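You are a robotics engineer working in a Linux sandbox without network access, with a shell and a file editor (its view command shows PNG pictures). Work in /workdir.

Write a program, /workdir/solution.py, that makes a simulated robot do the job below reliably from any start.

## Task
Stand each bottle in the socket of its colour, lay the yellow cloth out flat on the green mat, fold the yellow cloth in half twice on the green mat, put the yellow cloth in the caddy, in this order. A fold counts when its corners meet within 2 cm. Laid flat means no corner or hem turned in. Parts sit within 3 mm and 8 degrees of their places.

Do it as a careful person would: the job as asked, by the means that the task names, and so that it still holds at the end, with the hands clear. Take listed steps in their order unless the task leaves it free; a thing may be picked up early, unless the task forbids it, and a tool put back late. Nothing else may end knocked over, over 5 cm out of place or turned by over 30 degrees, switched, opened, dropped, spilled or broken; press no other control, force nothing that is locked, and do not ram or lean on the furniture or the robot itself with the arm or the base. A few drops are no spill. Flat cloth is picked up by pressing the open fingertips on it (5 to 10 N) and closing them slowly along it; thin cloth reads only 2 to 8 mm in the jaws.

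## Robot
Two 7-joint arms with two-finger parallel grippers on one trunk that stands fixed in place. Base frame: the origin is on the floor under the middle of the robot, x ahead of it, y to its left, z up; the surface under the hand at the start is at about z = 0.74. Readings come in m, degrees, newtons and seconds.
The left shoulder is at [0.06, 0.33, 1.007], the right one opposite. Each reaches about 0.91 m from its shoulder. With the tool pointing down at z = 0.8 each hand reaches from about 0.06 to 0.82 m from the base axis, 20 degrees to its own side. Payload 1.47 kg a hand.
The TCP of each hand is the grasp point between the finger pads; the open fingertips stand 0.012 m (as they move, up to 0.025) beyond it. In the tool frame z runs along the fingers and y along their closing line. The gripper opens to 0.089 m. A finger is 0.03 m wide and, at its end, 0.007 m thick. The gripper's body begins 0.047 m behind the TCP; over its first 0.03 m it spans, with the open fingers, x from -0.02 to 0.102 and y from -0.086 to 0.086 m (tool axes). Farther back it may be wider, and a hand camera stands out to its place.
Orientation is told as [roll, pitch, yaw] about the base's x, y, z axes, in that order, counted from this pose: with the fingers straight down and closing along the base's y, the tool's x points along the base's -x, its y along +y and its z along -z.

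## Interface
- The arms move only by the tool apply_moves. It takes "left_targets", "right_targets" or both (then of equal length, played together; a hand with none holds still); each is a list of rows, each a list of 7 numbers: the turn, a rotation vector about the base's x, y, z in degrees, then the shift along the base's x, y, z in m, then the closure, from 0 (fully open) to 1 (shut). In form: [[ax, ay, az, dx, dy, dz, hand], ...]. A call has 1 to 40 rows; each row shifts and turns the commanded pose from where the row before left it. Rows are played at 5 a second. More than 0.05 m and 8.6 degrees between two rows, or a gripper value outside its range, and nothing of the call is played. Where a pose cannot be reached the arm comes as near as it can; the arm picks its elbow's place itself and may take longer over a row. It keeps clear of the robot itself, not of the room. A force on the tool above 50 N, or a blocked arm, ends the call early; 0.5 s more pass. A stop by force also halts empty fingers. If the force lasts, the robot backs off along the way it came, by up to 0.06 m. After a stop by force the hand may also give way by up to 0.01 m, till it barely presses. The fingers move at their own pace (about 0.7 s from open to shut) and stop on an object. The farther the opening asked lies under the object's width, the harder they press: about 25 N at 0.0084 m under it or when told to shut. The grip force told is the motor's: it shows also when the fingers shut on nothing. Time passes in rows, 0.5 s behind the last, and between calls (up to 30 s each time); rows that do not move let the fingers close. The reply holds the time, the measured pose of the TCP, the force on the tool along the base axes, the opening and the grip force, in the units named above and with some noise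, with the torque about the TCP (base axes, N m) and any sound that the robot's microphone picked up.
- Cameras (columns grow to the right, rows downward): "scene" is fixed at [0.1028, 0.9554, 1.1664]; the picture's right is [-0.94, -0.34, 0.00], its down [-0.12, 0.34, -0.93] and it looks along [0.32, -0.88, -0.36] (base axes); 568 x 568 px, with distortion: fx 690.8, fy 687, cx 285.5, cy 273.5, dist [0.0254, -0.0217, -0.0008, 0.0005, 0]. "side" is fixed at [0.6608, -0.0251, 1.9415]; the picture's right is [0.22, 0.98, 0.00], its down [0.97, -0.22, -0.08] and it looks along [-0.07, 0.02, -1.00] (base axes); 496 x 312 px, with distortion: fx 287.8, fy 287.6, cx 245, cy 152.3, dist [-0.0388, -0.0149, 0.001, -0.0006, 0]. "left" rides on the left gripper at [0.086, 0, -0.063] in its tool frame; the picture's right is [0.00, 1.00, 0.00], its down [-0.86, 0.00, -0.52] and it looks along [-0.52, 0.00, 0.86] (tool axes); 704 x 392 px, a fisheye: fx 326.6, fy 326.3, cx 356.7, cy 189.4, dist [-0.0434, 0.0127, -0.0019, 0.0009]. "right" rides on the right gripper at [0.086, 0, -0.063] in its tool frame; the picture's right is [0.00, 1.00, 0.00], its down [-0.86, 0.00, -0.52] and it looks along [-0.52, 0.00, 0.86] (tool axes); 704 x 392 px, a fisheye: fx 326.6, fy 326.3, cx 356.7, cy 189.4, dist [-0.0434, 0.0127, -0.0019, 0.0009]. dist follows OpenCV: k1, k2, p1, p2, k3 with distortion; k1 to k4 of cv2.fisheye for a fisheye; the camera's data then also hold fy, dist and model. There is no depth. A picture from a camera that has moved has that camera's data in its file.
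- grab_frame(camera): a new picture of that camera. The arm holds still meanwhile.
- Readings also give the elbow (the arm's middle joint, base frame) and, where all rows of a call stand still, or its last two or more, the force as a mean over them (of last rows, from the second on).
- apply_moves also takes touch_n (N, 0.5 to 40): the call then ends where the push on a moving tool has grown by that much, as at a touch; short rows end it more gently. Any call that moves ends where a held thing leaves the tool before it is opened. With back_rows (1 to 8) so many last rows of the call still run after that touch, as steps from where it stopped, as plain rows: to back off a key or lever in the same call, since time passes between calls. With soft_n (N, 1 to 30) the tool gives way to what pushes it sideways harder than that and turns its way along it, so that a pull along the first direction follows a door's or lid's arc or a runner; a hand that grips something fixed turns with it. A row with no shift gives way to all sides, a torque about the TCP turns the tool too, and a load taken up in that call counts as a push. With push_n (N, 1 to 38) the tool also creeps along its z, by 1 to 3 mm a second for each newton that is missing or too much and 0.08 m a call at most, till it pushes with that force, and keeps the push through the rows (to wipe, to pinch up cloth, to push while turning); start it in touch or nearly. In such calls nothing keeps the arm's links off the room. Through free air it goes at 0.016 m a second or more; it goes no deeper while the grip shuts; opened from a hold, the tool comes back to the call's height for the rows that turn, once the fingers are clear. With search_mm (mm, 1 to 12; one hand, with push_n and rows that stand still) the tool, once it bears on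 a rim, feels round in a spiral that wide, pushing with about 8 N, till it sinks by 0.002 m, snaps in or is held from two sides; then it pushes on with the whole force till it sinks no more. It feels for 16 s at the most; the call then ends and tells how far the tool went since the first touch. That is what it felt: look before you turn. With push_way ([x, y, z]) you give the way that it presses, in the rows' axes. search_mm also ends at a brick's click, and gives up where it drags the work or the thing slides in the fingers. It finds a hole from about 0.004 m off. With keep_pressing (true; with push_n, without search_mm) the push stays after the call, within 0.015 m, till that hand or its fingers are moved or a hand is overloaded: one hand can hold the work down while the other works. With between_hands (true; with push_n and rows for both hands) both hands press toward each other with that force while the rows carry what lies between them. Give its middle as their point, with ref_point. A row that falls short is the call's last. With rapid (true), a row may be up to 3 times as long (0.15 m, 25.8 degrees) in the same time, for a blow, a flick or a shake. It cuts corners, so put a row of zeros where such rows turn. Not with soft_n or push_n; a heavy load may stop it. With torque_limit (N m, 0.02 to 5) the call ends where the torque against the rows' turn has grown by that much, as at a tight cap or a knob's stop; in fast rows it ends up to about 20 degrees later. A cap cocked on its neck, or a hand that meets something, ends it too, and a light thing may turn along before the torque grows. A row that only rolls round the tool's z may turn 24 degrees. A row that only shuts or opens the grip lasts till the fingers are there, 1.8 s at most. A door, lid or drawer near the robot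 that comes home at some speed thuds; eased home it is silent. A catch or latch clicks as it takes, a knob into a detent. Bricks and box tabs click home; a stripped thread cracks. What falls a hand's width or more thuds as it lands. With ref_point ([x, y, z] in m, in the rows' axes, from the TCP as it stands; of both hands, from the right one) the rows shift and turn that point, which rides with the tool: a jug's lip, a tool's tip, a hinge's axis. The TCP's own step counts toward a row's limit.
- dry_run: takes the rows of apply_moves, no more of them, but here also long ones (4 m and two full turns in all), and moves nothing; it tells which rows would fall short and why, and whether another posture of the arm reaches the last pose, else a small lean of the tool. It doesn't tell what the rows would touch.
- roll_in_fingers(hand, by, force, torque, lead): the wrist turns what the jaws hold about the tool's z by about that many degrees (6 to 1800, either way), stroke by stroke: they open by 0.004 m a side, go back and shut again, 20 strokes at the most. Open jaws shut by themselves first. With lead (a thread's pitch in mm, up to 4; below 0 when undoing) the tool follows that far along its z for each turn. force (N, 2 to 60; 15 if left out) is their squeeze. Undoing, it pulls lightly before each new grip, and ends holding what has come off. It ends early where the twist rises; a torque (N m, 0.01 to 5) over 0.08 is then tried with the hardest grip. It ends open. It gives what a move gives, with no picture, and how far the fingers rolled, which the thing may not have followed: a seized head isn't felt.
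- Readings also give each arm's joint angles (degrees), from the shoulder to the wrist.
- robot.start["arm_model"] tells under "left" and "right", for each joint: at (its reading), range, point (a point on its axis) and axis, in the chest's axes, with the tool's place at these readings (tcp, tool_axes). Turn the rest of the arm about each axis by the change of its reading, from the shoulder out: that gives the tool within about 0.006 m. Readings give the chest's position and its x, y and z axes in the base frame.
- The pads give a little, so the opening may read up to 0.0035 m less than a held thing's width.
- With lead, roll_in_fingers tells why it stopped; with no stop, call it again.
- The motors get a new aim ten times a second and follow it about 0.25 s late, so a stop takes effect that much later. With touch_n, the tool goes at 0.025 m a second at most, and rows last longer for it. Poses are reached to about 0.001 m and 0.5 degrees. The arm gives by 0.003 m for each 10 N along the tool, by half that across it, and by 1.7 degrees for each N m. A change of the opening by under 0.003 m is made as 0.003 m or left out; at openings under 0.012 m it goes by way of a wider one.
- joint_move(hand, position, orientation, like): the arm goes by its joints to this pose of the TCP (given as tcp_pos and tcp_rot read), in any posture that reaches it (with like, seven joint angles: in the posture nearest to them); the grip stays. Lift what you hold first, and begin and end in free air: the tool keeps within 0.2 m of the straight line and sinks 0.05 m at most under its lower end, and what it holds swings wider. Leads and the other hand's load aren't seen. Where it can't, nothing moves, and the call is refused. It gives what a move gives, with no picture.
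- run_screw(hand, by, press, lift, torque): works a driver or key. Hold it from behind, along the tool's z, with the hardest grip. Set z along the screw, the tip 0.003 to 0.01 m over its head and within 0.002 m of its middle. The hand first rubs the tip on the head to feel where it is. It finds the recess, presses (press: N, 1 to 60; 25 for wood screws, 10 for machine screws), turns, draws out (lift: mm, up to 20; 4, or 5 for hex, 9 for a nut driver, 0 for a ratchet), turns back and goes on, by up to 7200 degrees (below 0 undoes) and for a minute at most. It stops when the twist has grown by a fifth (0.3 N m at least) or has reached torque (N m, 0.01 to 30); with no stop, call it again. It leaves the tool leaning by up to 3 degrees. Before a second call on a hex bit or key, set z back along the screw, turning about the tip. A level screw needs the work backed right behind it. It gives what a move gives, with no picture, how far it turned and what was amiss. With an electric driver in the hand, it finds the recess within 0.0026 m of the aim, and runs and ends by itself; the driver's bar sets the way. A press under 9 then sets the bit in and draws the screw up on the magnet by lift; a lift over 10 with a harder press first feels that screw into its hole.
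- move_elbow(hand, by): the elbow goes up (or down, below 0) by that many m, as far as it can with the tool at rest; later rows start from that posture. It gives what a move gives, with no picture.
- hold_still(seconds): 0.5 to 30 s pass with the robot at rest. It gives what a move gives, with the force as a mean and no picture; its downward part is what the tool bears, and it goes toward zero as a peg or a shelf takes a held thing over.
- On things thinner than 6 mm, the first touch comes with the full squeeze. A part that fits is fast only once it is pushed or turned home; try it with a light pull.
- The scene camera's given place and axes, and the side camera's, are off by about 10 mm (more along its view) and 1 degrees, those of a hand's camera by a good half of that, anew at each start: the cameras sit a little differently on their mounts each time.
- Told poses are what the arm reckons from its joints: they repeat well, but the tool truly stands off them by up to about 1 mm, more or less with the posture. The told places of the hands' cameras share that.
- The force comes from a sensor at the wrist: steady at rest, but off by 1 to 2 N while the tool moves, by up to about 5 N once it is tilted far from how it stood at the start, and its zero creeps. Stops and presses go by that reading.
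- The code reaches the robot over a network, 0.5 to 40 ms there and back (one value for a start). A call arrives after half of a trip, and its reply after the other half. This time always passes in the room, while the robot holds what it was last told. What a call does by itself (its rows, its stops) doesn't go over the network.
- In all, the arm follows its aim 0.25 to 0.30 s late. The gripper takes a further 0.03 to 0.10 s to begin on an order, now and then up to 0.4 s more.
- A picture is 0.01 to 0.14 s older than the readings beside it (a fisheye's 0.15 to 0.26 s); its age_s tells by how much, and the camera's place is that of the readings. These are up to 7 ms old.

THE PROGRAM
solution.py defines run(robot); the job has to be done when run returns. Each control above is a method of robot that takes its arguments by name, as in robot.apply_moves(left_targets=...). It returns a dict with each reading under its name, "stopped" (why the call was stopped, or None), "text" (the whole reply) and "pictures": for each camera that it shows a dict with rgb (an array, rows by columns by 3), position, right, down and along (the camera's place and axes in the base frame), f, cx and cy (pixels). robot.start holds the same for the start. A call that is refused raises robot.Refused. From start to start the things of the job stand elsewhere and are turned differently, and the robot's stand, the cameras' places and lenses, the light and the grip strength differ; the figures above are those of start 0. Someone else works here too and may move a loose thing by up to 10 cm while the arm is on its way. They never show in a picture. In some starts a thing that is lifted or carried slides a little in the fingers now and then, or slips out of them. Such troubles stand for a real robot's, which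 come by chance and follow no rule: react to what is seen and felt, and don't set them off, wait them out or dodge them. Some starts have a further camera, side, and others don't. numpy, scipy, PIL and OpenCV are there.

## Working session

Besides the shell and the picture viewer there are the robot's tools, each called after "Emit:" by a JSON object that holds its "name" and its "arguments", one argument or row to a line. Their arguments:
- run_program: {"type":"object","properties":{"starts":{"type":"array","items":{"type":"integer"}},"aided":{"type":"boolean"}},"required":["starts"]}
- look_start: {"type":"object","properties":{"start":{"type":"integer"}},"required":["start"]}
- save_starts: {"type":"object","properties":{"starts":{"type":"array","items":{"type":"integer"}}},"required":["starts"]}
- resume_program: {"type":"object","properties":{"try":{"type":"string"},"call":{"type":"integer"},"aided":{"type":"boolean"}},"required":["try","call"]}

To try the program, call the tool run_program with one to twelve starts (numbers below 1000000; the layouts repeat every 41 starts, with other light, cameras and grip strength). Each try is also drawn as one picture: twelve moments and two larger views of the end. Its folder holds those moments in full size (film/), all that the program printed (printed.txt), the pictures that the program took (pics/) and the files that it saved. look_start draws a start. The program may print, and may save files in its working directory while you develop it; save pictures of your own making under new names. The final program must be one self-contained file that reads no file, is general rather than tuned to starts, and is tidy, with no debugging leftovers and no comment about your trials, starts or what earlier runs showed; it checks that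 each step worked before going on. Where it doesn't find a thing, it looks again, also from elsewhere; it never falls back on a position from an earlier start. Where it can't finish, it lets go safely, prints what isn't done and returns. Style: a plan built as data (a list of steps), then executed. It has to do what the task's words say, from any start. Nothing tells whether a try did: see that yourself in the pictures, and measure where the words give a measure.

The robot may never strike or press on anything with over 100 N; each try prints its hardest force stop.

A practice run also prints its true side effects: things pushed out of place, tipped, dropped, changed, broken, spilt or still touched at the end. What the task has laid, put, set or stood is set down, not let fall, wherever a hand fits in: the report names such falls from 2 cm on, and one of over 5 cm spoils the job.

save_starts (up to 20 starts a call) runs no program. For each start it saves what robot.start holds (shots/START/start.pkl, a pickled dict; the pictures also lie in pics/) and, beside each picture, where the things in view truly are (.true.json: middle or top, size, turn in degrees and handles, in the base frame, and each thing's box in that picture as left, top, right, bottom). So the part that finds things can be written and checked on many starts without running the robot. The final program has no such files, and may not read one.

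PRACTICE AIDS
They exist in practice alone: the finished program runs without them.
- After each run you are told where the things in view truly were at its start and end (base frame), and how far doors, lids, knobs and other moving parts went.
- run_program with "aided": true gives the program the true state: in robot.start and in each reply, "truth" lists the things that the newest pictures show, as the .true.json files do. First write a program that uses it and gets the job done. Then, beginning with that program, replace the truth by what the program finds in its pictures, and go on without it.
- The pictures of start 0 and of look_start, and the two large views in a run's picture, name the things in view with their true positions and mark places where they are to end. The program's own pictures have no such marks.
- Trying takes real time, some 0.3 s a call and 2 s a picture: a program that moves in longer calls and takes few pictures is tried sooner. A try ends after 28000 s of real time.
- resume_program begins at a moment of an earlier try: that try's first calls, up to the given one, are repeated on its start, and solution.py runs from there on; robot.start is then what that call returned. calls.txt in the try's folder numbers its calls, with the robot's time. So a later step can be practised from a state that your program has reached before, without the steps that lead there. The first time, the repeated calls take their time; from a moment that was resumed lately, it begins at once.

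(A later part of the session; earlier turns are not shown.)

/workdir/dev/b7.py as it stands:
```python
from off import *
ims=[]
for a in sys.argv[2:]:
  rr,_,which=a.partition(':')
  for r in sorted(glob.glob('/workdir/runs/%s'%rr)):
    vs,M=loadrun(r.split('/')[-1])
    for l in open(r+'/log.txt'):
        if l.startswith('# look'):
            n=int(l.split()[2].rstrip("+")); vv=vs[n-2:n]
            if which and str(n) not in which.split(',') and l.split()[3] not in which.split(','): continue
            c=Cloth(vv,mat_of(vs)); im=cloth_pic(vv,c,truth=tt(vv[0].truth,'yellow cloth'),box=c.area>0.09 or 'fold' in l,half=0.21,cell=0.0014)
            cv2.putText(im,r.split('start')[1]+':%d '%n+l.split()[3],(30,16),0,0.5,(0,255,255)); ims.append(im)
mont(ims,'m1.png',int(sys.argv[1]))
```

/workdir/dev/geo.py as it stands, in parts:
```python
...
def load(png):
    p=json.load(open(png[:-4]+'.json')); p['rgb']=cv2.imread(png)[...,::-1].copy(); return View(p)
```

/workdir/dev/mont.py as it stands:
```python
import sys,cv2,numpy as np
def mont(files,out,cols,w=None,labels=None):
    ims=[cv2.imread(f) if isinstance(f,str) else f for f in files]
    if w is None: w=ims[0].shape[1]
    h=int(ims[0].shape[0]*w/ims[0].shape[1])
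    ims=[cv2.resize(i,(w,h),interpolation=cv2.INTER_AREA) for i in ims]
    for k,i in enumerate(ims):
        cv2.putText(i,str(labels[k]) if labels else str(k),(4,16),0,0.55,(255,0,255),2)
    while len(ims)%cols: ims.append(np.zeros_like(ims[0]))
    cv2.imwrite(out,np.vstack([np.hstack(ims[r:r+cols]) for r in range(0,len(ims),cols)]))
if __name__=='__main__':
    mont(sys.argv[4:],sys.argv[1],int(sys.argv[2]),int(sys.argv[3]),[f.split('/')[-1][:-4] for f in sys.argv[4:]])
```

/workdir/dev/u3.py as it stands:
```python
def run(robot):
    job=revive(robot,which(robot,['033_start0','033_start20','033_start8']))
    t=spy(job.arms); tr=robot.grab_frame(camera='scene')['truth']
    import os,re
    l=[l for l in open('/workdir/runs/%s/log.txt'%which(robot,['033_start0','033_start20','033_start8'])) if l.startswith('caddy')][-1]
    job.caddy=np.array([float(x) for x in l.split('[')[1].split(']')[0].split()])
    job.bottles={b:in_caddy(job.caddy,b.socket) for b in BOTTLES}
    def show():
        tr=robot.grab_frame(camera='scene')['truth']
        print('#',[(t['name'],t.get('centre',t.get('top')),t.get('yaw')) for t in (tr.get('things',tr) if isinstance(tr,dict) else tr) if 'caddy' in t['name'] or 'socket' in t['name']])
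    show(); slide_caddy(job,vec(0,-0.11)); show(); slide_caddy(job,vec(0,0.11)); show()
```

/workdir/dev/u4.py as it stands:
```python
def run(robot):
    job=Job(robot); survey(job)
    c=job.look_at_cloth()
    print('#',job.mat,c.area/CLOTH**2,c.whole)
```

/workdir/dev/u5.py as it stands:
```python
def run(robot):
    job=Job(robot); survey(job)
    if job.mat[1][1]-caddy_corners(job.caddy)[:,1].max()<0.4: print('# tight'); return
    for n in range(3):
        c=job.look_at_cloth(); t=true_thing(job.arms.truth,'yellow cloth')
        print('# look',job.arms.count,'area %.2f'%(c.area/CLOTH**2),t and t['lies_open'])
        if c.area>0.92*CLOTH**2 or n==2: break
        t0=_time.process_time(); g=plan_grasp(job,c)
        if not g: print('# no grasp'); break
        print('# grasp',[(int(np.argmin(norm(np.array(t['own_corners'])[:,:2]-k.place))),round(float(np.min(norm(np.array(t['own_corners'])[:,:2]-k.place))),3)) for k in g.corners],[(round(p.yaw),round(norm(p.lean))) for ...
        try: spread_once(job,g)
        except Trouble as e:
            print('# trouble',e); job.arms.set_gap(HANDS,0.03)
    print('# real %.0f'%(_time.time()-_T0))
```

```bash
cd /workdir; for s in 1 3 19 42 44 60 83 85 101; do echo "-- $s"; grep '^#' runs/044_start$s/log.txt; done; cat dev/off.py
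```

```text
-- 1
# look 10 start A0.29 |0.30 z 1 1 1 1 t54
# look 12 spread(2,3) A1.01 box 306 310 312 318 f12 |0.98 z 4 1 1 1 d 292 305 422 438 t108
# look 16+ draw_back A1.03 box 309 312 313 321 f11 |0.98 z 3 1 1 1 d 300 311 429 443 t132
# look 18 iron A1.03 box 309 311 313 319 f4 |0.99 z 3 1 1 1 d 312 314 437 451 t167
# look 20 fold_first A0.52 box 155 157 312 319 f9 |0.51 z 3 1 1 1 d 8 32 t211
# look 22 fold_second A0.25 box 146 147 156 156 f8 |0.25 z 1 1 1 1 d 55 xy 55 t245
# real 366
-- 3
# look 10 start A0.30 |0.30 z 3 1 1 6 t51
# look 12 spread(2,3) A1.02 box 310 313 313 313 f8 |0.97 z 3 1 2 1 d 305 307 427 447 t99
# look 14 fold_first A0.53 box 155 160 314 320 f11 |0.50 z 6 1 1 3 d 11 27 t145
# look 16 fold_second A0.25 box 148 153 154 166 f8 |0.25 z 3 1 4 14 d 49 xy 49 t175
# real 291
-- 19
# look 10 start A0.31 |0.31 z 3 1 1 1 t47
# look 12 spread(2?,3) A1.02 box 308 311 313 317 f17 |0.98 z 3 10 2 1 d 291 302 425 436 t95
# look 14 draw_back A1.03 box 309 311 315 319 f8 |0.99 z 3 9 1 2 d 302 312 433 444 t109
# look 16 fold_first A0.53 box 158 159 313 321 f6 |0.53 z 4 12 8 1 d 4 9 t146
# look 18 fold_second A0.26 box 154 155 157 161 f12 |0.26 z 4 1 1 6 d 26 xy 26 t176
# real 292
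-- 42
# look 10 start A0.29 |0.30 z 1 1 1 1 t53
# look 12 spread(2,3) A1.00 box 307 310 312 316 f31 |0.97 z 3 1 1 1 d 263 270 373 438 t98
# look 16+ draw_back A1.01 box 308 312 313 317 f30 |0.97 z 3 1 2 1 d 263 279 376 443 t115
# look 18 iron A1.02 box 312 313 314 314 f30 |0.98 z 3 1 7 1 d 271 275 376 445 t150
# look 20 iron A1.02 box 312 313 313 315 f31 |0.98 z 3 1 7 1 d 270 274 375 445 t170
# look 22 spread(1,0) A1.02 box 312 314 316 316 f34 |0.98 z 14 25 1 24 d 268 276 345 434 t208
# look 26+ draw_back A1.02 box 313 314 315 317 f33 |0.98 z 14 25 1 14 d 266 272 339 436 t226
# look 28 iron A1.03 box 307 315 317 319 f32 |0.98 z 6 18 1 26 d 288 290 381 440 t270
# real 373
-- 44
# look 10 start A0.30 |0.30 z 3 1 1 6 t50
# look 12 spread(2,3) A0.99 box 298 308 313 319 f22 |0.95 z 2 1 1 1 d 283 292 405 435 t103
# look 16+ draw_back A1.02 box 310 310 312 320 f12 |0.98 z 2 1 2 10 d 296 305 422 442 t123
# look 18 iron A1.03 box 310 311 313 316 f5 |0.99 z 2 1 1 4 d 313 313 437 451 t155
# look 20 fold_first A0.52 box 156 159 317 318 f8 |0.52 z 2 1 1 3 d 11 30 t192
# look 22 fold_second A0.26 box 147 155 157 167 f8 |0.25 z 1 3 17 4 d 64 xy 63 t224
# real 359
-- 60
# look 10 start A0.31 |0.31 z 3 1 1 1 t47
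# look 12 spread(2?,3) A1.02 box 306 310 313 322 f29 |0.97 z 3 11 1 1 d 279 288 393 444 t91
# look 14 draw_back A1.02 box 303 308 317 324 f30 |0.98 z 2 8 1 1 d 280 291 398 445 t111
# look 16 iron A1.03 box 307 315 316 322 f28 |0.98 z 2 7 1 1 d 286 290 405 444 t144
# look 18 iron A1.02 box 307 313 315 317 f32 |0.98 z 3 7 1 1 d 288 291 405 439 t179
# look 20 spread(2,1) A0.39 |0.38 z -4 29 3 2 t227
# look 22 spread(2?,1?) A0.61 |0.59 z 1 33 15 29 t271
# real 528
-- 83
# look 10 start A0.29 |0.30 z 1 1 1 1 t52
# TROUBLE flatten the cloth slipped from the fingers t79
# look 12 spread(2,3) A0.28 |0.29 z 29 3 1 1 t99
# look 14 spread(3,0?) A0.57 |0.56 z 26 1 1 5 t144
# look 16 spread(3,2) A0.99 box 304 309 311 313 f37 |0.95 z 1 7 5 8 d 250 257 351 435 t185
# look 20+ draw_back A1.01 box 310 313 314 318 f41 |0.98 z 1 7 6 12 d 257 262 357 439 t203
# look 22 iron A1.03 box 314 314 315 316 f34 |0.98 z 1 7 1 8 d 271 273 375 447 t250
# look 24 iron A1.02 box 307 311 312 318 f20 |0.98 z 1 7 1 17 d 285 287 400 445 t274
# TROUBLE flatten the fingers missed the cloth t293
# look 26 spread(2,1) A0.99 box 305 306 308 318 f22 |0.95 z 1 1 1 17 d 278 283 389 435 t312
# real 503
-- 85
# look 10 start A0.30 |0.30 z 3 1 1 6 t53
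# look 12 spread(2,3) A0.98 box 301 301 315 321 f38 |0.95 z 2 1 1 1 d 258 264 378 424 t103
# look 16+ draw_back A1.02 box 308 311 313 317 f10 |0.99 z 2 1 1 3 d 298 307 426 443 t125
# look 18 iron A1.03 box 311 313 314 314 f4 |0.99 z 2 1 1 4 d 312 314 436 451 t157
# look 20 fold_first A0.53 box 157 159 316 321 f3 |0.50 z 3 3 1 1 d 8 8 t196
# look 22 fold_second A0.27 box 154 160 161 161 f10 |0.26 z 5 1 2 5 d 20 xy 20 t226
# real 331
-- 101
# look 10 start A0.31 |0.31 z 3 1 1 1 t48
# look 12 spread(2?,3) A0.99 box 301 306 315 322 f39 |0.96 z 1 11 1 1 d 255 276 386 421 t88
# look 14 draw_back A1.02 box 308 310 316 318 f19 |0.98 z 1 11 1 6 d 276 308 425 426 t106
# look 16 iron A1.03 box 310 312 312 318 f7 |1.00 z 1 11 1 8 d 312 313 436 450 t140
# look 18 fold_first A0.52 box 156 159 313 319 f5 |0.51 z 1 9 6 1 d 5 32 t172
# look 20 fold_second A0.27 box 151 156 161 165 f7 |0.26 z 6 1 1 1 d 71 xy 71 t202
# real 327
import sys,json,glob,pickle,time; sys.path.insert(0,'/workdir/dev')
from sol import *
from mont import mont
NAMES={'bike wash bottle':'blue','wet lube bottle':'green','chain cleaner bottle':'orange','dry lube bottle':'white','frame polish bottle':'purple','tyre sealant bottle':'red'}
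def loadv(png,mount=None):
    p=json.load(open(png[:-4]+'.json')); p['rgb']=cv2.imread(png)[...,::-1].copy(); return View(p,np.zeros(6) if mount is None else mount)
def draw(view,pts,im=None,col=(0,255,255),s=2):
    if im is None: im=cv2.resize(view.rgb[...,::-1],None,fx=s,fy=s,interpolation=cv2.INTER_CUBIC)
    for p in view.project(pts): cv2.circle(im,tuple(int(round(v)) for v in (p+0.5)*s-0.5),1,col,-1)
    return im
np.set_printoptions(suppress=True,precision=4,linewidth=200)
def loadrun(r,fresh=False):
    M={h:np.zeros(6) for h in HANDS}; vs=[]
    for f in sorted(glob.glob('/workdir/runs/%s/v*.pkl'%r)):
        d=pickle.load(open(f,'rb')); v=View(d['picture'],M[d['hand']] if fresh else d['mount']); v.truth=d['truth']; v.hand=d['hand']; v.state=d['state']; v.t=d['t']; v.name=f[-7:-4]; vs.append(v)
    return vs,M
def tt(truth,name):
    if isinstance(truth,dict): truth=truth.get('things',truth)
    return next((t for t in truth or [] if t['name']==name),None)
def mat_of(views):
    m=np.array(next(tt(v.truth,'green mat') for v in views if tt(v.truth,'green mat'))['top'][:2]); return m-(0.267,0.372),m+(0.25,0.373)
def cloth_pic(views,c=None,truth=None,half=0.2,cell=0.0016,mid=None,box=False,marks=()):
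    c=c or Cloth(views,mat_of(views))
    mid=c.middle if mid is None else np.array(mid)
    g=Grid(mid-half,mid+half,cell)
    im=np.zeros(g.shape+(3,),np.uint8)
    for v in views[::-1]:
        px=v.project(at(g.xy,0.002)); ok=v.clear(px) if v is not views[-1] else v.inside(px)
        im[ok]=sample(v.rgb,px).astype(np.uint8)[ok][...,::-1]
    P=lambda p:tuple(int(round(x)) for x in g.index(p)[::-1])
    cv2.polylines(im,[np.array([P(p) for p in c.outline])],True,(255,255,255))
    if box: cv2.polylines(im,[np.array([P(p) for p in c.box()])],True,(255,0,255))
    else:
        for k in c.corners():
            cv2.line(im,P(k.place),P(k.place+0.025*k.inward),(0,0,0),1); cv2.putText(im,'%.1f'%k.promise,P(k.place-0.02*k.inward+vec(0.005,-0.015)),0,0.4,(255,255,255))
    if truth:
        for n,p in enumerate(truth['own_corners']):
            cv2.circle(im,P(np.array(p)),2,(255,0,0) if p[2]<0.745 else (0,0,255),-1); cv2.putText(im,str(n),P(np.array(p)),0,0.35,(255,0,0))
    for p in marks: cv2.drawMarker(im,P(p),(0,0,255),1,8)
    return im
```

```bash
cd /workdir/dev; python3 b7.py 6 044_start42 044_start60 2>&1 | tail -3
```

```text
(no output)
```

View /workdir/dev/m1.png

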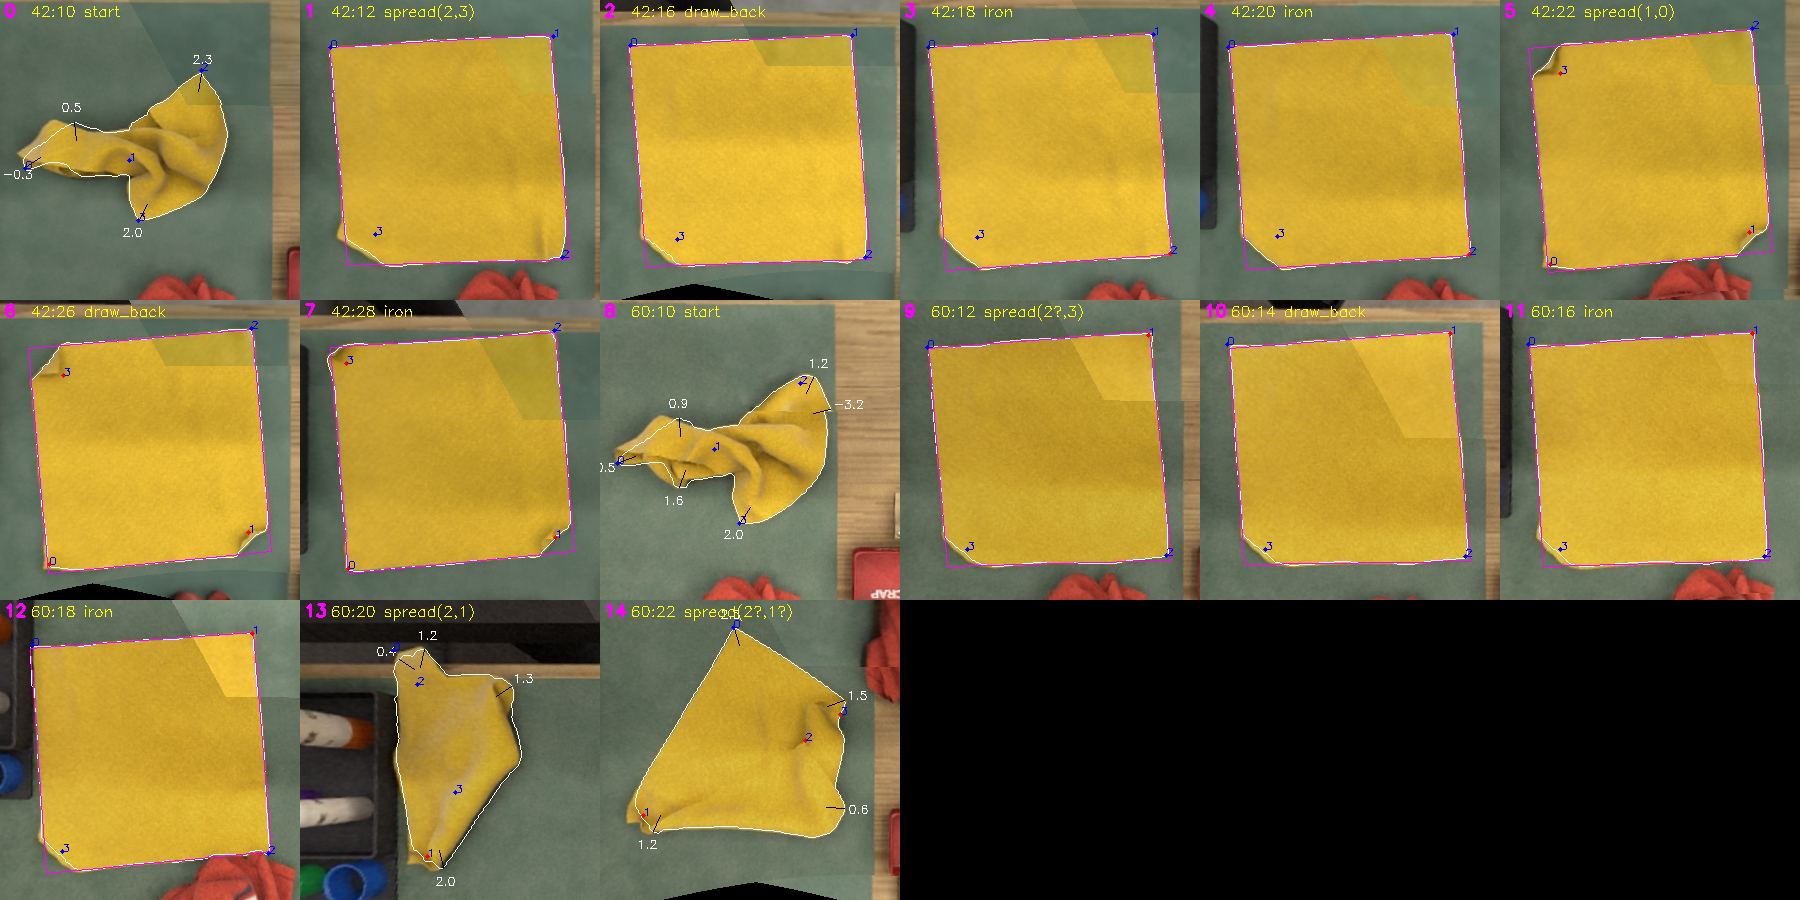

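```bash
cd /workdir/runs; for r in $(ls -d 0[12]* 03[0-5]*); do n=$(cat $r/printed.txt $r/log.txt 2>/dev/null | grep -c -i 'fold2'); [ "$n" -gt 0 ] && echo -n "$r "; done; echo; ls /workdir/dev/*.py | xargs -n1 basename | tr '\n' ' '
```

```text
a1.py a2.py a3.py a4.py a5.py a6.py a7.py a8.py a9.py b1.py b2.py b3.py b4.py b5.py b6.py b7.py b8.py b9.py base.py c1.py c2.py c3.py c4.py c5.py dbg.py geo.py kin.py mock.py mont.py off.py rep.py sc.py smoke.py sol.py summ.py t1.py t10.py t11.py t12.py t13.py t14.py t15.py t16.py t17.py t18.py t19.py t2.py t20.py t21.py t22.py t23.py t24.py t3.py t4.py t5.py t6.py t7.py t8.py t9.py top.py u1.py u2.py u3.py u4.py u5.py u6.py u7.py u8.py 
```

```bash
cd /workdir; cat shots/0/pics/000_side.true.json 2>/dev/null | python3 -c "
import json,sys
d=json.load(sys.stdin)
t=d if isinstance(d,list) else d.get('things',d)
for x in t:
    if x['name'] in ('yellow cloth','club jersey','green mat') or 'caddy' in x['name']: print(x)
"; tail -5 runs/044_start1/calls.txt; grep -n "fold_first" runs/044_start1/log.txt
```

```text
{'name': 'yellow cloth', 'centre': [0.545, 0.326, 0.759], 'corners': [[0.428, 0.415, 0.753], [0.556, 0.187, 0.75], [0.656, 0.359, 0.741], [0.57, 0.461, 0.758]], 'top_z': 0.799, 'own_corners': [[0.568, 0.193, 0.742], [0.572, 0.33, 0.741], [0.435, 0.42, 0.741], [0.656, 0.359, 0.741]], 'lies_open': 0.32, 'box': [289, 98, 354, 154]}
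{'name': 'green mat', 'top': [0.61, 0.125, 0.74], 'size': [0.75, 0.54], 'yaw': -90.0}
{'name': 'caddy', 'top': [0.451, 0.058, 0.744], 'size': [0.232, 0.21], 'yaw': -85.0}
{'name': 'care caddy', 'centre': [0.489, 0.027, 0.755], 'size': [0.312, 0.292, 0.03], 'yaw': -85.0, 'tilt': 0, 'foot_top_z': [0.74, 0.77], 'box': [203, 89, 294, 177]}
123 240.3 s apply_moves
124 241.4 s apply_moves
125 245.3 s apply_moves
126 245.3 s grab_frame
127 245.3 s grab_frame
82:== fold_first call? 167.4
104:# look 20 fold_first A0.52 box 155 157 312 319 f9 |0.51 z 3 1 1 1 d 8 32 t211
```

```bash
cd /workdir/runs; grep -l -i 'fold' */printed.txt | tr '\n' ' '; echo; grep -l -i 'fold' */log.txt | tr '\n' ' '; sed -n 82,130p 044_start1/log.txt | cut -c1-260
```

```text
004_start1/printed.txt 037_start1/printed.txt 037_start19/printed.txt 037_start2/printed.txt 037_start34/printed.txt 037_start9/printed.txt 041_start1/printed.txt 041_start19/printed.txt 044_start1/printed.txt 044_start101/printed.txt 044_start19/printed.txt 044_start3/printed.txt 044_start42/printed.txt 044_start44/printed.txt 044_start60/printed.txt 044_start83/printed.txt 044_start85/printed.txt 
037_start1/log.txt 037_start19/log.txt 037_start2/log.txt 037_start9/log.txt 041_start1/log.txt 041_start19/log.txt 044_start1/log.txt 044_start101/log.txt 044_start19/log.txt 044_start3/log.txt 044_start42/log.txt 044_start44/log.txt 044_start60/log.txt 044_start83/log.txt 044_start85/log.txt == fold_first call? 167.4
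   . n6 t169.8 r1 l[0.4565, 0.4593, 0.9791] y138 l[12.0, -0.0] F[-0.2, 0.0, -0.3] g30.8 b[0.23 1.3 ] p[0.23 1.3 ] r[0.4572, 0.155, 0.9796] y-138 l[12.0, 0.0] F[0.0, -0.6, 0.5] g30.8 b[-0.2   1.28] p[-0.2   1.28] 
   . n3 t171.7 r1 l[0.4611, 0.4498, 0.9389] y118 l[7.0, -0.0] F[-0.1, 0.2, 0.0] g39.2 b[0.24 1.31] p[0.24 1.31] r[0.4608, 0.1636, 0.9386] y-118 l[7.0, 0.0] F[-0.4, 0.3, 0.4] g39.2 b[-0.19  1.26] p[-0.19  1.26] 
   . n3 t173.1 r1 l[0.4651, 0.4408, 0.8987] y97 l[2.0, 0.0] F[-0.4, 0.0, 0.3] g47.5 b[0.25 1.31] p[0.25 1.31] r[0.465, 0.1722, 0.8983] y-96 l[2.0, 0.0] F[-0.6, 0.5, 0.6] g47.3 b[-0.18  1.24] p[-0.18  1.24] 
   . n1 t173.9 r1 l[0.4656, 0.4376, 0.8849] y90 l[-0.0, 0.0] F[0.0, -0.2, -0.1] g50.4 b[0.25 1.3 ] p[0.25 1.3 ] r[0.4671, 0.1752, 0.8847] y-90 l[-0.0, 0.0] F[-0.3, 0.5, 0.0] g50.4 b[-0.17  1.23] p[-0.17  1.23] 
   . n4 t175.6 r1 l[0.4661, 0.4376, 0.754] y90 l[0.0, -0.0] F[-0.2, -0.1, -0.2] g50.4 b[0.26 1.28] p[0.26 1.28] r[0.4664, 0.1753, 0.7534] y-90 l[-0.0, -0.0] F[-0.3, 0.3, 0.2] g50.4 b[-0.14  1.19] p[-0.14  1.19] 
   . n3 t176.8 r1 l[0.4673, 0.4369, 0.7433] y90 l[0.0, -0.0] F[-0.1, 0.5, -0.3] g50.4 b[0.26 1.28] p[0.26 1.28] r[0.4675, 0.1754, 0.7433] y-90 l[-0.0, -0.0] F[-0.3, 0.1, 0.4] g50.4 b[-0.14  1.18] p[-0.14  1.19] 
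   . n3 t178.5 r3 l[0.4699, 0.4376, 0.7391] y90 l[0.0, 0.0] F[0.4, -0.5, 9.3] g50.8 b[0.26 1.28] p[0.26 1.28] r[0.4679, 0.1759, 0.7368] y-90 l[0.0, 0.0] F[-1.8, -1.3, 7.0] g50.8 b[-0.14  1.18] p[-0.14  1.18] 
   . n10 t186.1 r17 l[0.4691, 0.4369, 0.7412] y90 l[0.0, 0.0] F[-1.2, -0.4, 9.2] g2.4 b[0.26 1.28] p[0.26 1.28] r[0.4678, 0.1772, 0.7389] y-90 l[0.0, 0.0] F[0.1, 1.0, 6.6] g3.5 b[-0.14  1.18] p[-0.14  1.18] 
   . n8 t188.4 r7 l[0.4644, 0.4351, 0.9107] y90 l[-0.0, -0.0] F[0.0, 0.1, -0.1] g2.4 b[0.25 1.31] p[0.25 1.31] r[0.4657, 0.1752, 0.9096] y-90 l[0.0, -0.0] F[-0.4, 0.6, 0.2] g2.4 b[-0.18  1.23] p[-0.18  1.23] 
   . n19 t193.6 r18 l[0.5177, 0.446, 0.7553] y90 l[-40.0, -0.0] F[-0.1, -0.3, -0.1] g2.4 b[0.27 1.14] p[0.27 1.14] r[0.5175, 0.1872, 0.7558] y-90 l[-23.0, 19.0] F[-0.6, 0.0, 0.4] g2.4 b[-0.19  1.11] p[-0.2   1.11] 
   . n2 t194.5 r3 l[0.508, 0.4458, 0.7636] y90 l[-40.0, -0.0] F[-0.4, -0.3, -0.4] g23.5 b[0.27 1.15] p[0.27 1.16] r[0.5068, 0.186, 0.7606] y-90 l[-23.0, 19.0] F[-0.7, 0.1, 0.4] g24.4 b[-0.18  1.13] p[-0.18  1.13] 
   . n5 t196.4 r3 l[0.5439, 0.4458, 0.8432] y91 l[-40.0, -0.0] F[-0.4, -0.1, -0.2] g23.5 b[0.27 1.14] p[0.27 1.14] r[0.5416, 0.1868, 0.8409] y-90 l[-20.0, 23.0] F[-0.7, 0.5, 0.1] g24.4 b[-0.2   1.15] p[-0.21  1.15] 
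   . tuck right [-130.0, -63.0, 147.0, 46.0, 59.0, 86.0, -68.0] [-125.0, -68.0, 129.0, 45.0, 75.0, 92.0, -70.0] [[0.26, -0.12, 1.09], [0.29, -0.18, 1.16]] t197.6 r2 
   . n3 t199.6 r1 l[0.5436, 0.4457, 0.9385] y90 l[-38.0, 0.0] F[-0.1, 0.2, 0.1] g23.5 b[0.27 1.17] p[0.27 1.16] r[0.542, 0.1872, 0.9395] y-90 l[-17.0, 26.0] F[-0.6, -0.4, 0.4] g24.4 b[-0.2   1.19] p[-0.2   1.19] 
   . n3 t202.4 r2 l[0.5216, 0.4537, 0.9637] y108 l[-26.0, 0.0] F[-0.1, -0.3, -0.1] g23.5 b[0.26 1.24] p[0.26 1.24] r[0.52, 0.1789, 0.9636] y-108 l[-9.0, 21.0] F[-0.5, 0.2, 0.3] g21.1 b[-0.18  1.23] p[-0.18  1.23] 
   . tuck right [-109.0, -52.0, 117.0, 61.0, 68.0, 90.0, -52.0] [-114.0, -47.0, 131.0, 61.0, 56.0, 85.0, -50.0] [[0.19, -0.13, 1.18], [0.23, -0.2, 1.23]] t203.7 r1 
   . n3 t205.1 r1 l[0.4997, 0.4615, 0.988] y126 l[-14.0, 0.0] F[-0.3, 0.1, 0.0] g20.5 b[0.26 1.29] p[0.26 1.29] r[0.4979, 0.171, 0.988] y-126 l[-1.0, 16.0] F[-0.6, -0.2, 0.5] g21.1 b[-0.19  1.26] p[-0.19  1.26] 
   . tuck right [-100.0, -42.0, 121.0, 70.0, 50.0, 80.0, -30.0] [-102.0, -41.0, 125.0, 70.0, 47.0, 79.0, -29.0] [[0.15, -0.13, 1.21], [0.19, -0.2, 1.26]] t206.1 r1 
   . n8 t209.1 r2 l[0.4412, 0.4829, 1.0528] y174 l[18.0, 0.0] F[-0.3, 0.3, 0.1] g14.3 b[0.23 1.3 ] p[0.23 1.3 ] r[0.4398, 0.1483, 1.0514] y-174 l[19.0, 2.0] F[-0.7, 0.3, 0.5] g15.2 b[-0.19  1.29] p[-0.19  1.29] 
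   . tuck right [-67.0, -40.0, 98.0, 84.0, 30.0, 73.0, 29.0] [-74.0, -27.0, 116.0, 85.0, 12.0, 68.0, 39.0] [[0.06, -0.17, 1.26], [0.12, -0.23, 1.3]] t210.3 r1 
   . n3 t211.5 r1 l[0.4333, 0.4856, 1.0609] y180 l[22.0, -0.0] F[0.0, 0.2, 0.2] g14.3 b[0.23 1.29] p[0.23 1.29] r[0.4327, 0.1448, 1.0591] y-180 l[22.0, -0.0] F[-0.5, 0.2, 0.2] g15.2 b[-0.23  1.3 ] p[-0.23  1.3 ] 
# look 20 fold_first A0.52 box 155 157 312 319 f9 |0.51 z 3 1 1 1 d 8 32 t211
== fold_second call? 211.5
   . tuck right [-69.0, -27.0, 112.0, 86.0, 10.0, 68.0, 46.0] [-65.0, -33.0, 104.0, 86.0, 18.0, 70.0, 42.0] [[0.03, -0.15, 1.25], [0.09, -0.22, 1.3]] t213.0 r1 
   . n13 t216.2 r2 r[0.2701, -0.3209, 0.9997] y-180 l[0.0, 0.0] F[-0.7, 0.5, 0.4] g88.9 b[-0.37  1.22] p[-0.39  1.22] 
   . n7 t218.1 r1 l[0.4583, 0.3132, 0.8857] y178 l[-0.0, 0.0] F[0.2, 0.1, 0.4] g55.2 b[0.23 1.3 ] p[0.23 1.3 ] 
   . n4 t219.5 r1 l[0.459, 0.3135, 0.7541] y178 l[0.0, -0.0] F[0.0, 0.3, 0.3] g55.2 b[0.24 1.29] p[0.24 1.29] 
   . n3 t220.7 r1 l[0.4589, 0.3134, 0.7425] y179 l[0.0, 0.0] F[-0.3, 0.3, 0.1] g55.2 b[0.24 1.29] p[0.24 1.29] 
   . n3 t222.5 r4 l[0.4605, 0.3142, 0.7386] y179 l[0.0, -0.0] F[-2.1, 0.4, 10.9] g56.1 b[0.24 1.29] p[0.24 1.29] 
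   . n12 t230.4 r21 l[0.4615, 0.3135, 0.7416] y178 l[0.0, 0.0] F[0.0, -0.2, 7.3] g4.0 b[0.24 1.29] p[0.24 1.29] 
   . n9 t233.0 r8 l[0.4562, 0.3139, 0.9116] y179 l[-0.0, -0.0] F[-0.1, 0.1, -0.5] g4.0 b[0.23 1.3 ] p[0.23 1.3 ] 
   . n21 t237.7 r16 l[0.4177, 0.4617, 0.7556] y180 l[0.0, -40.0] F[-0.4, -0.1, 0.1] g4.0 b[0.33 1.24] p[0.33 1.24] 
   . n2 t238.7 r3 l[0.4172, 0.4488, 0.7648] y180 l[0.0, -40.0] F[0.1, 0.3, 0.4] g29.9 b[0.32 1.25] p[0.32 1.25] 
   . n5 t240.3 r3 l[0.418, 0.4854, 0.8451] y180 l[0.0, -40.0] F[-0.4, -0.2, 0.0] g29.9 b[0.32 1.27] p[0.32 1.27] 
   . n3 t241.4 r1 l[0.418, 0.4857, 0.94] y180 l[0.0, -40.0] F[-0.1, 0.1, 0.2] g29.9 b[0.31 1.29] p[0.31 1.29] 
   . n16 t245.3 r2 l[0.408, 0.5558, 1.0597] y180 l[22.0, -0.0] F[-0.3, 0.4, -0.1] g13.6 b[0.22 1.3 ] p[0.22 1.3 ] r[0.4087, 0.216, 1.0602] y-180 l[22.0, 0.0] F[-0.2, 0.1, 0.0] g14.1 b[-0.17  1.27] p[-0.17  1.27] 
# look 22 fold_second A0.25 box 146 147 156 156 f8 |0.25 z 1 1 1 1 d 55 xy 55 t245
# real 366
```

```bash
cd /workdir/dev; ls -lt t*.py u*.py | awk '{print $9,$5,$8}' | tr '\n' ';'; echo; for f in u2.py u3.py u4.py u5.py u6.py; do echo "=== $f"; grep -n -i -E 'station|VAR|variant|lean' $f | cut -c1-220 | head -12; done
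```

```text
u7.py 232 03:41;u8.py 3637 03:32;u2.py 1139 02:46;u6.py 1621 02:16;u5.py 938 02:08;u4.py 121 02:05;u3.py 803 01:58;u1.py 90 01:38;t24.py 1194 01:31;t23.py 995 01:26;t22.py 916 01:23;t21.py 615 01:17;t20.py 849 01:14;t19.py 1456 01:11;t18.py 651 01:09;t17.py 894 01:07;t16.py 903 01:06;t15.py 573 01:03;t14.py 863 01:01;t13.py 1529 00:58;t12.py 1160 00:54;t11.py 1105 00:52;t10.py 1265 00:48;t9.py 748 00:45;t8.py 1205 00:41;t7.py 1117 00:34;t6.py 463 00:31;top.py 710 00:30;t5.py 895 00:27;t4.py 1401 00:21;t3.py 810 00:19;t2.py 741 00:13;t1.py 741 00:11;
=== u2.py
1:NAMES={'blue':'bike wash bottle','green':'wet lube bottle','orange':'chain cleaner bottle','white':'dry lube bottle','purple':'frame polish bottle','red':'tyre sealant bottle'}
=== u3.py
=== u4.py
=== u5.py
10:        print('# grasp',[(int(np.argmin(norm(np.array(t['own_corners'])[:,:2]-k.place))),round(float(np.min(norm(np.array(t['own_corners'])[:,:2]-k.place))),3)) for k in g.corners],[(round(p.yaw),round(norm(p.lean))) 
=== u6.py
12:        print('# grasp',[(int(np.argmin(norm(np.array(t['own_corners'])[:,:2]-k.place))),round(float(np.min(norm(np.array(t['own_corners'])[:,:2]-k.place))),3)) for k in g.corners],[(round(p.yaw),round(norm(p.lean))) 
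```

```bash
cd /workdir/dev; cat u8.py | cut -c1-200; grep -n -i -A3 'stations' t1[0-9].py t2[0-4].py src_v1/50_spread.py | cut -c1-230 | head -50
```

```text
# un-pinch release and one-handed ironing
def bottles_stand(job): return len(job.bottles)==6
def spread0(job, grasp):
    arms, near, y = job.arms, job.mat[0][0], lane(job)
    pinch(job, grasp.poses)
    inward = 0.015 * unit(grasp.poses["right"].tip - grasp.poses["left"].tip)
    carry(job, [{h: arms.pose(h).shifted(SIDE[h] * inward + z * UP) for h in HANDS} for z in (0.02, 0.08)], step=0.03)
    span = np.clip(norm(grasp.poses["left"].tip - grasp.poses["right"].tip) - 0.04, 0.19, 0.3)
    carry(job, [between_hands(grasp.yaws, 0.40, y, span, HANG, roll=28)])
    carry(job, [between_hands(grasp.yaws, 0.40, y, 0.44, HANG, roll=28)], step=0.003, touch_n=2)
    span = norm(arms.pose("left").tip - arms.pose("right").tip) - 0.008
    y += max(span - CLOTH, 0) / 3
    depth = CLOTH + 0.02 if span < CLOTH + 0.02 else 0.8 * CLOTH
    job.aim = vec(near + depth - CLOTH / 2, y)
    stations = [(-0.05, HANG - 0.03, 0, 28, 0), (-0.05, min(depth, CLOTH) - 0.10, 0, 28, 0), (0.07, 0.11, 20, 20, 5),
                (depth - 0.10, 0.05, 40, 10, 10)]
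    ends = {h: pinch_pose(h, (near + depth - 0.01, y + SIDE[h] * span / 2), grasp.yaws[h] + 45 * SIDE[h], 0.05, obstacles(job)) for h in HANDS}
    print('# span %.3f'%span, [round(arms.gap(h)*1000,1) for h in HANDS], [e and e.lean.round().tolist() for e in ends.values()])
    if VAR==0 and None not in ends.values():
        carry(job, [between_hands(grasp.yaws, near + x, y, span, *rest) for x, *rest in stations]+[{h: p.shifted(0.015*UP) for h,p in ends.items()}], step=0.03)
        arms.go({h: p.shifted(0.003 * UP, gap=0.0) for h, p in ends.items()}, step=0.004, touch_n=3)
        arms.play({h: [[0] * 7] * 3 for h in HANDS}, push_n=6, push_way=[0, 0, -1])
        arms.play({h: [[0] * 6 + [g] for g in np.arange(0.012, 0.053, 0.004)] for h in HANDS}, push_n=6, push_way=[0, 0, -1])
        arms.go({h: reachable(h, arms.pose(h).shifted(0.05*UP)) for h in HANDS}, step=0.02)
        return
    stations.append((depth - 0.01, 0.017, 45, 15, 15))
    carry(job, [between_hands(grasp.yaws, near + x, y, span, *rest) for x, *rest in stations], step=0.03)
    arms.set_gap(HANDS, 0.022, rest=1)
    arms.go({h: reachable(h, arms.pose(h).shifted(vec(0.012, 0.012 * SIDE[h], 0.06))) for h in HANDS}, step=0.02)
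_spread=spread0
def iron(job, corner):
    arms, inward, points = job.arms, unit(job.cloth.middle - corner), obstacles(job)
    for flip in sorted((-270,-90,90,270,450), key=lambda f: abs(bearing(inward)+f-arms.pose('left').yaw)):
        end = pinch_pose('left', corner + 0.018 * inward, bearing(inward) + flip, 0.068, points)
        if end: break
    else: raise Trouble('no room to iron')
    job.rest('right')
    start = end.shifted(np.append(0.028 * inward, 0), gap=0.012)
    job.rise('left', height=0.08)
    press(job, {'left': start}, 6)
    arms.play({'left': [[0, 0, 0, *(-0.002 * inward), 0, g] for g in np.arange(0.016, 0.069, 0.004)]}, push_n=6, push_way=[0, 0, -1])
    arms.go({'left': arms.pose('left').shifted(0.05*UP)}, step=0.02)
def corner_flaws(c):
    return [norm(c.outline-k).min() for k in c.box()]
def run(robot):
    job=Job(robot); survey(job); job.look_at_cloth()
    for k in range(3):
        try: spread(job, plan_grasp(job, job.cloth))
        except Trouble as e: print('# TROUBLE',e); let_go_safely(job,(Trouble,))
        job.look_at_cloth()
        if job.cloth.area>0.93*CLOTH**2: break
    else: return
    box=job.cloth.box()
    LAST[0]='iron'
    for k in box[np.argsort(box[:,0])[2:]]:
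        try: iron(job,k)
        except Trouble as e: print('# TROUBLE',e)
    job.look_at_cloth()
    print('# real %.0f'%(_time.time()-_T0))
src_v1/50_spread.py:99:def carry(job, stations, **options):
src_v1/50_spread.py:100:    """Takes the hands that hold the cloth through these stations."""
src_v1/50_spread.py:101:    hands = list(stations[0])
src_v1/50_spread.py:102:    job.arms.go({h: [s[h] for s in stations] for h in hands}, **options)
src_v1/50_spread.py-103-    if not all(holds(job, h) for h in hands):
src_v1/50_spread.py-104-        raise Trouble("the cloth slipped from the fingers")
src_v1/50_spread.py-105-
--
src_v1/50_spread.py:121:    stations = [(near - 0.05, HANG - 0.03, 0, 28, 0), (near - 0.05, depth - 0.10, 0, 28, 0), (near + 0.07, 0.11, 20, 20, 5),
src_v1/50_spread.py-122-                (near + depth - 0.10, 0.05, 40, 15, 15), (near + depth - 0.01, 0.017, 45, 15, 15)]
src_v1/50_spread.py:123:    carry(job, [between_hands(grasp.yaws, x, y, span, *rest) for x, *rest in stations], step=0.03)
src_v1/50_spread.py-124-    arms.set_gap(HANDS, 0.018, rest=1)
src_v1/50_spread.py-125-    away = {h: vec(0.025, 0.025 * SIDE[h], 0) for h in HANDS}
src_v1/50_spread.py-126-    arms.go({h: [reachable(h, arms.pose(h).shifted(away[h] + rise * UP)) for rise in (0.0, 0.08)] for h in HANDS}, step=0.03)
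```

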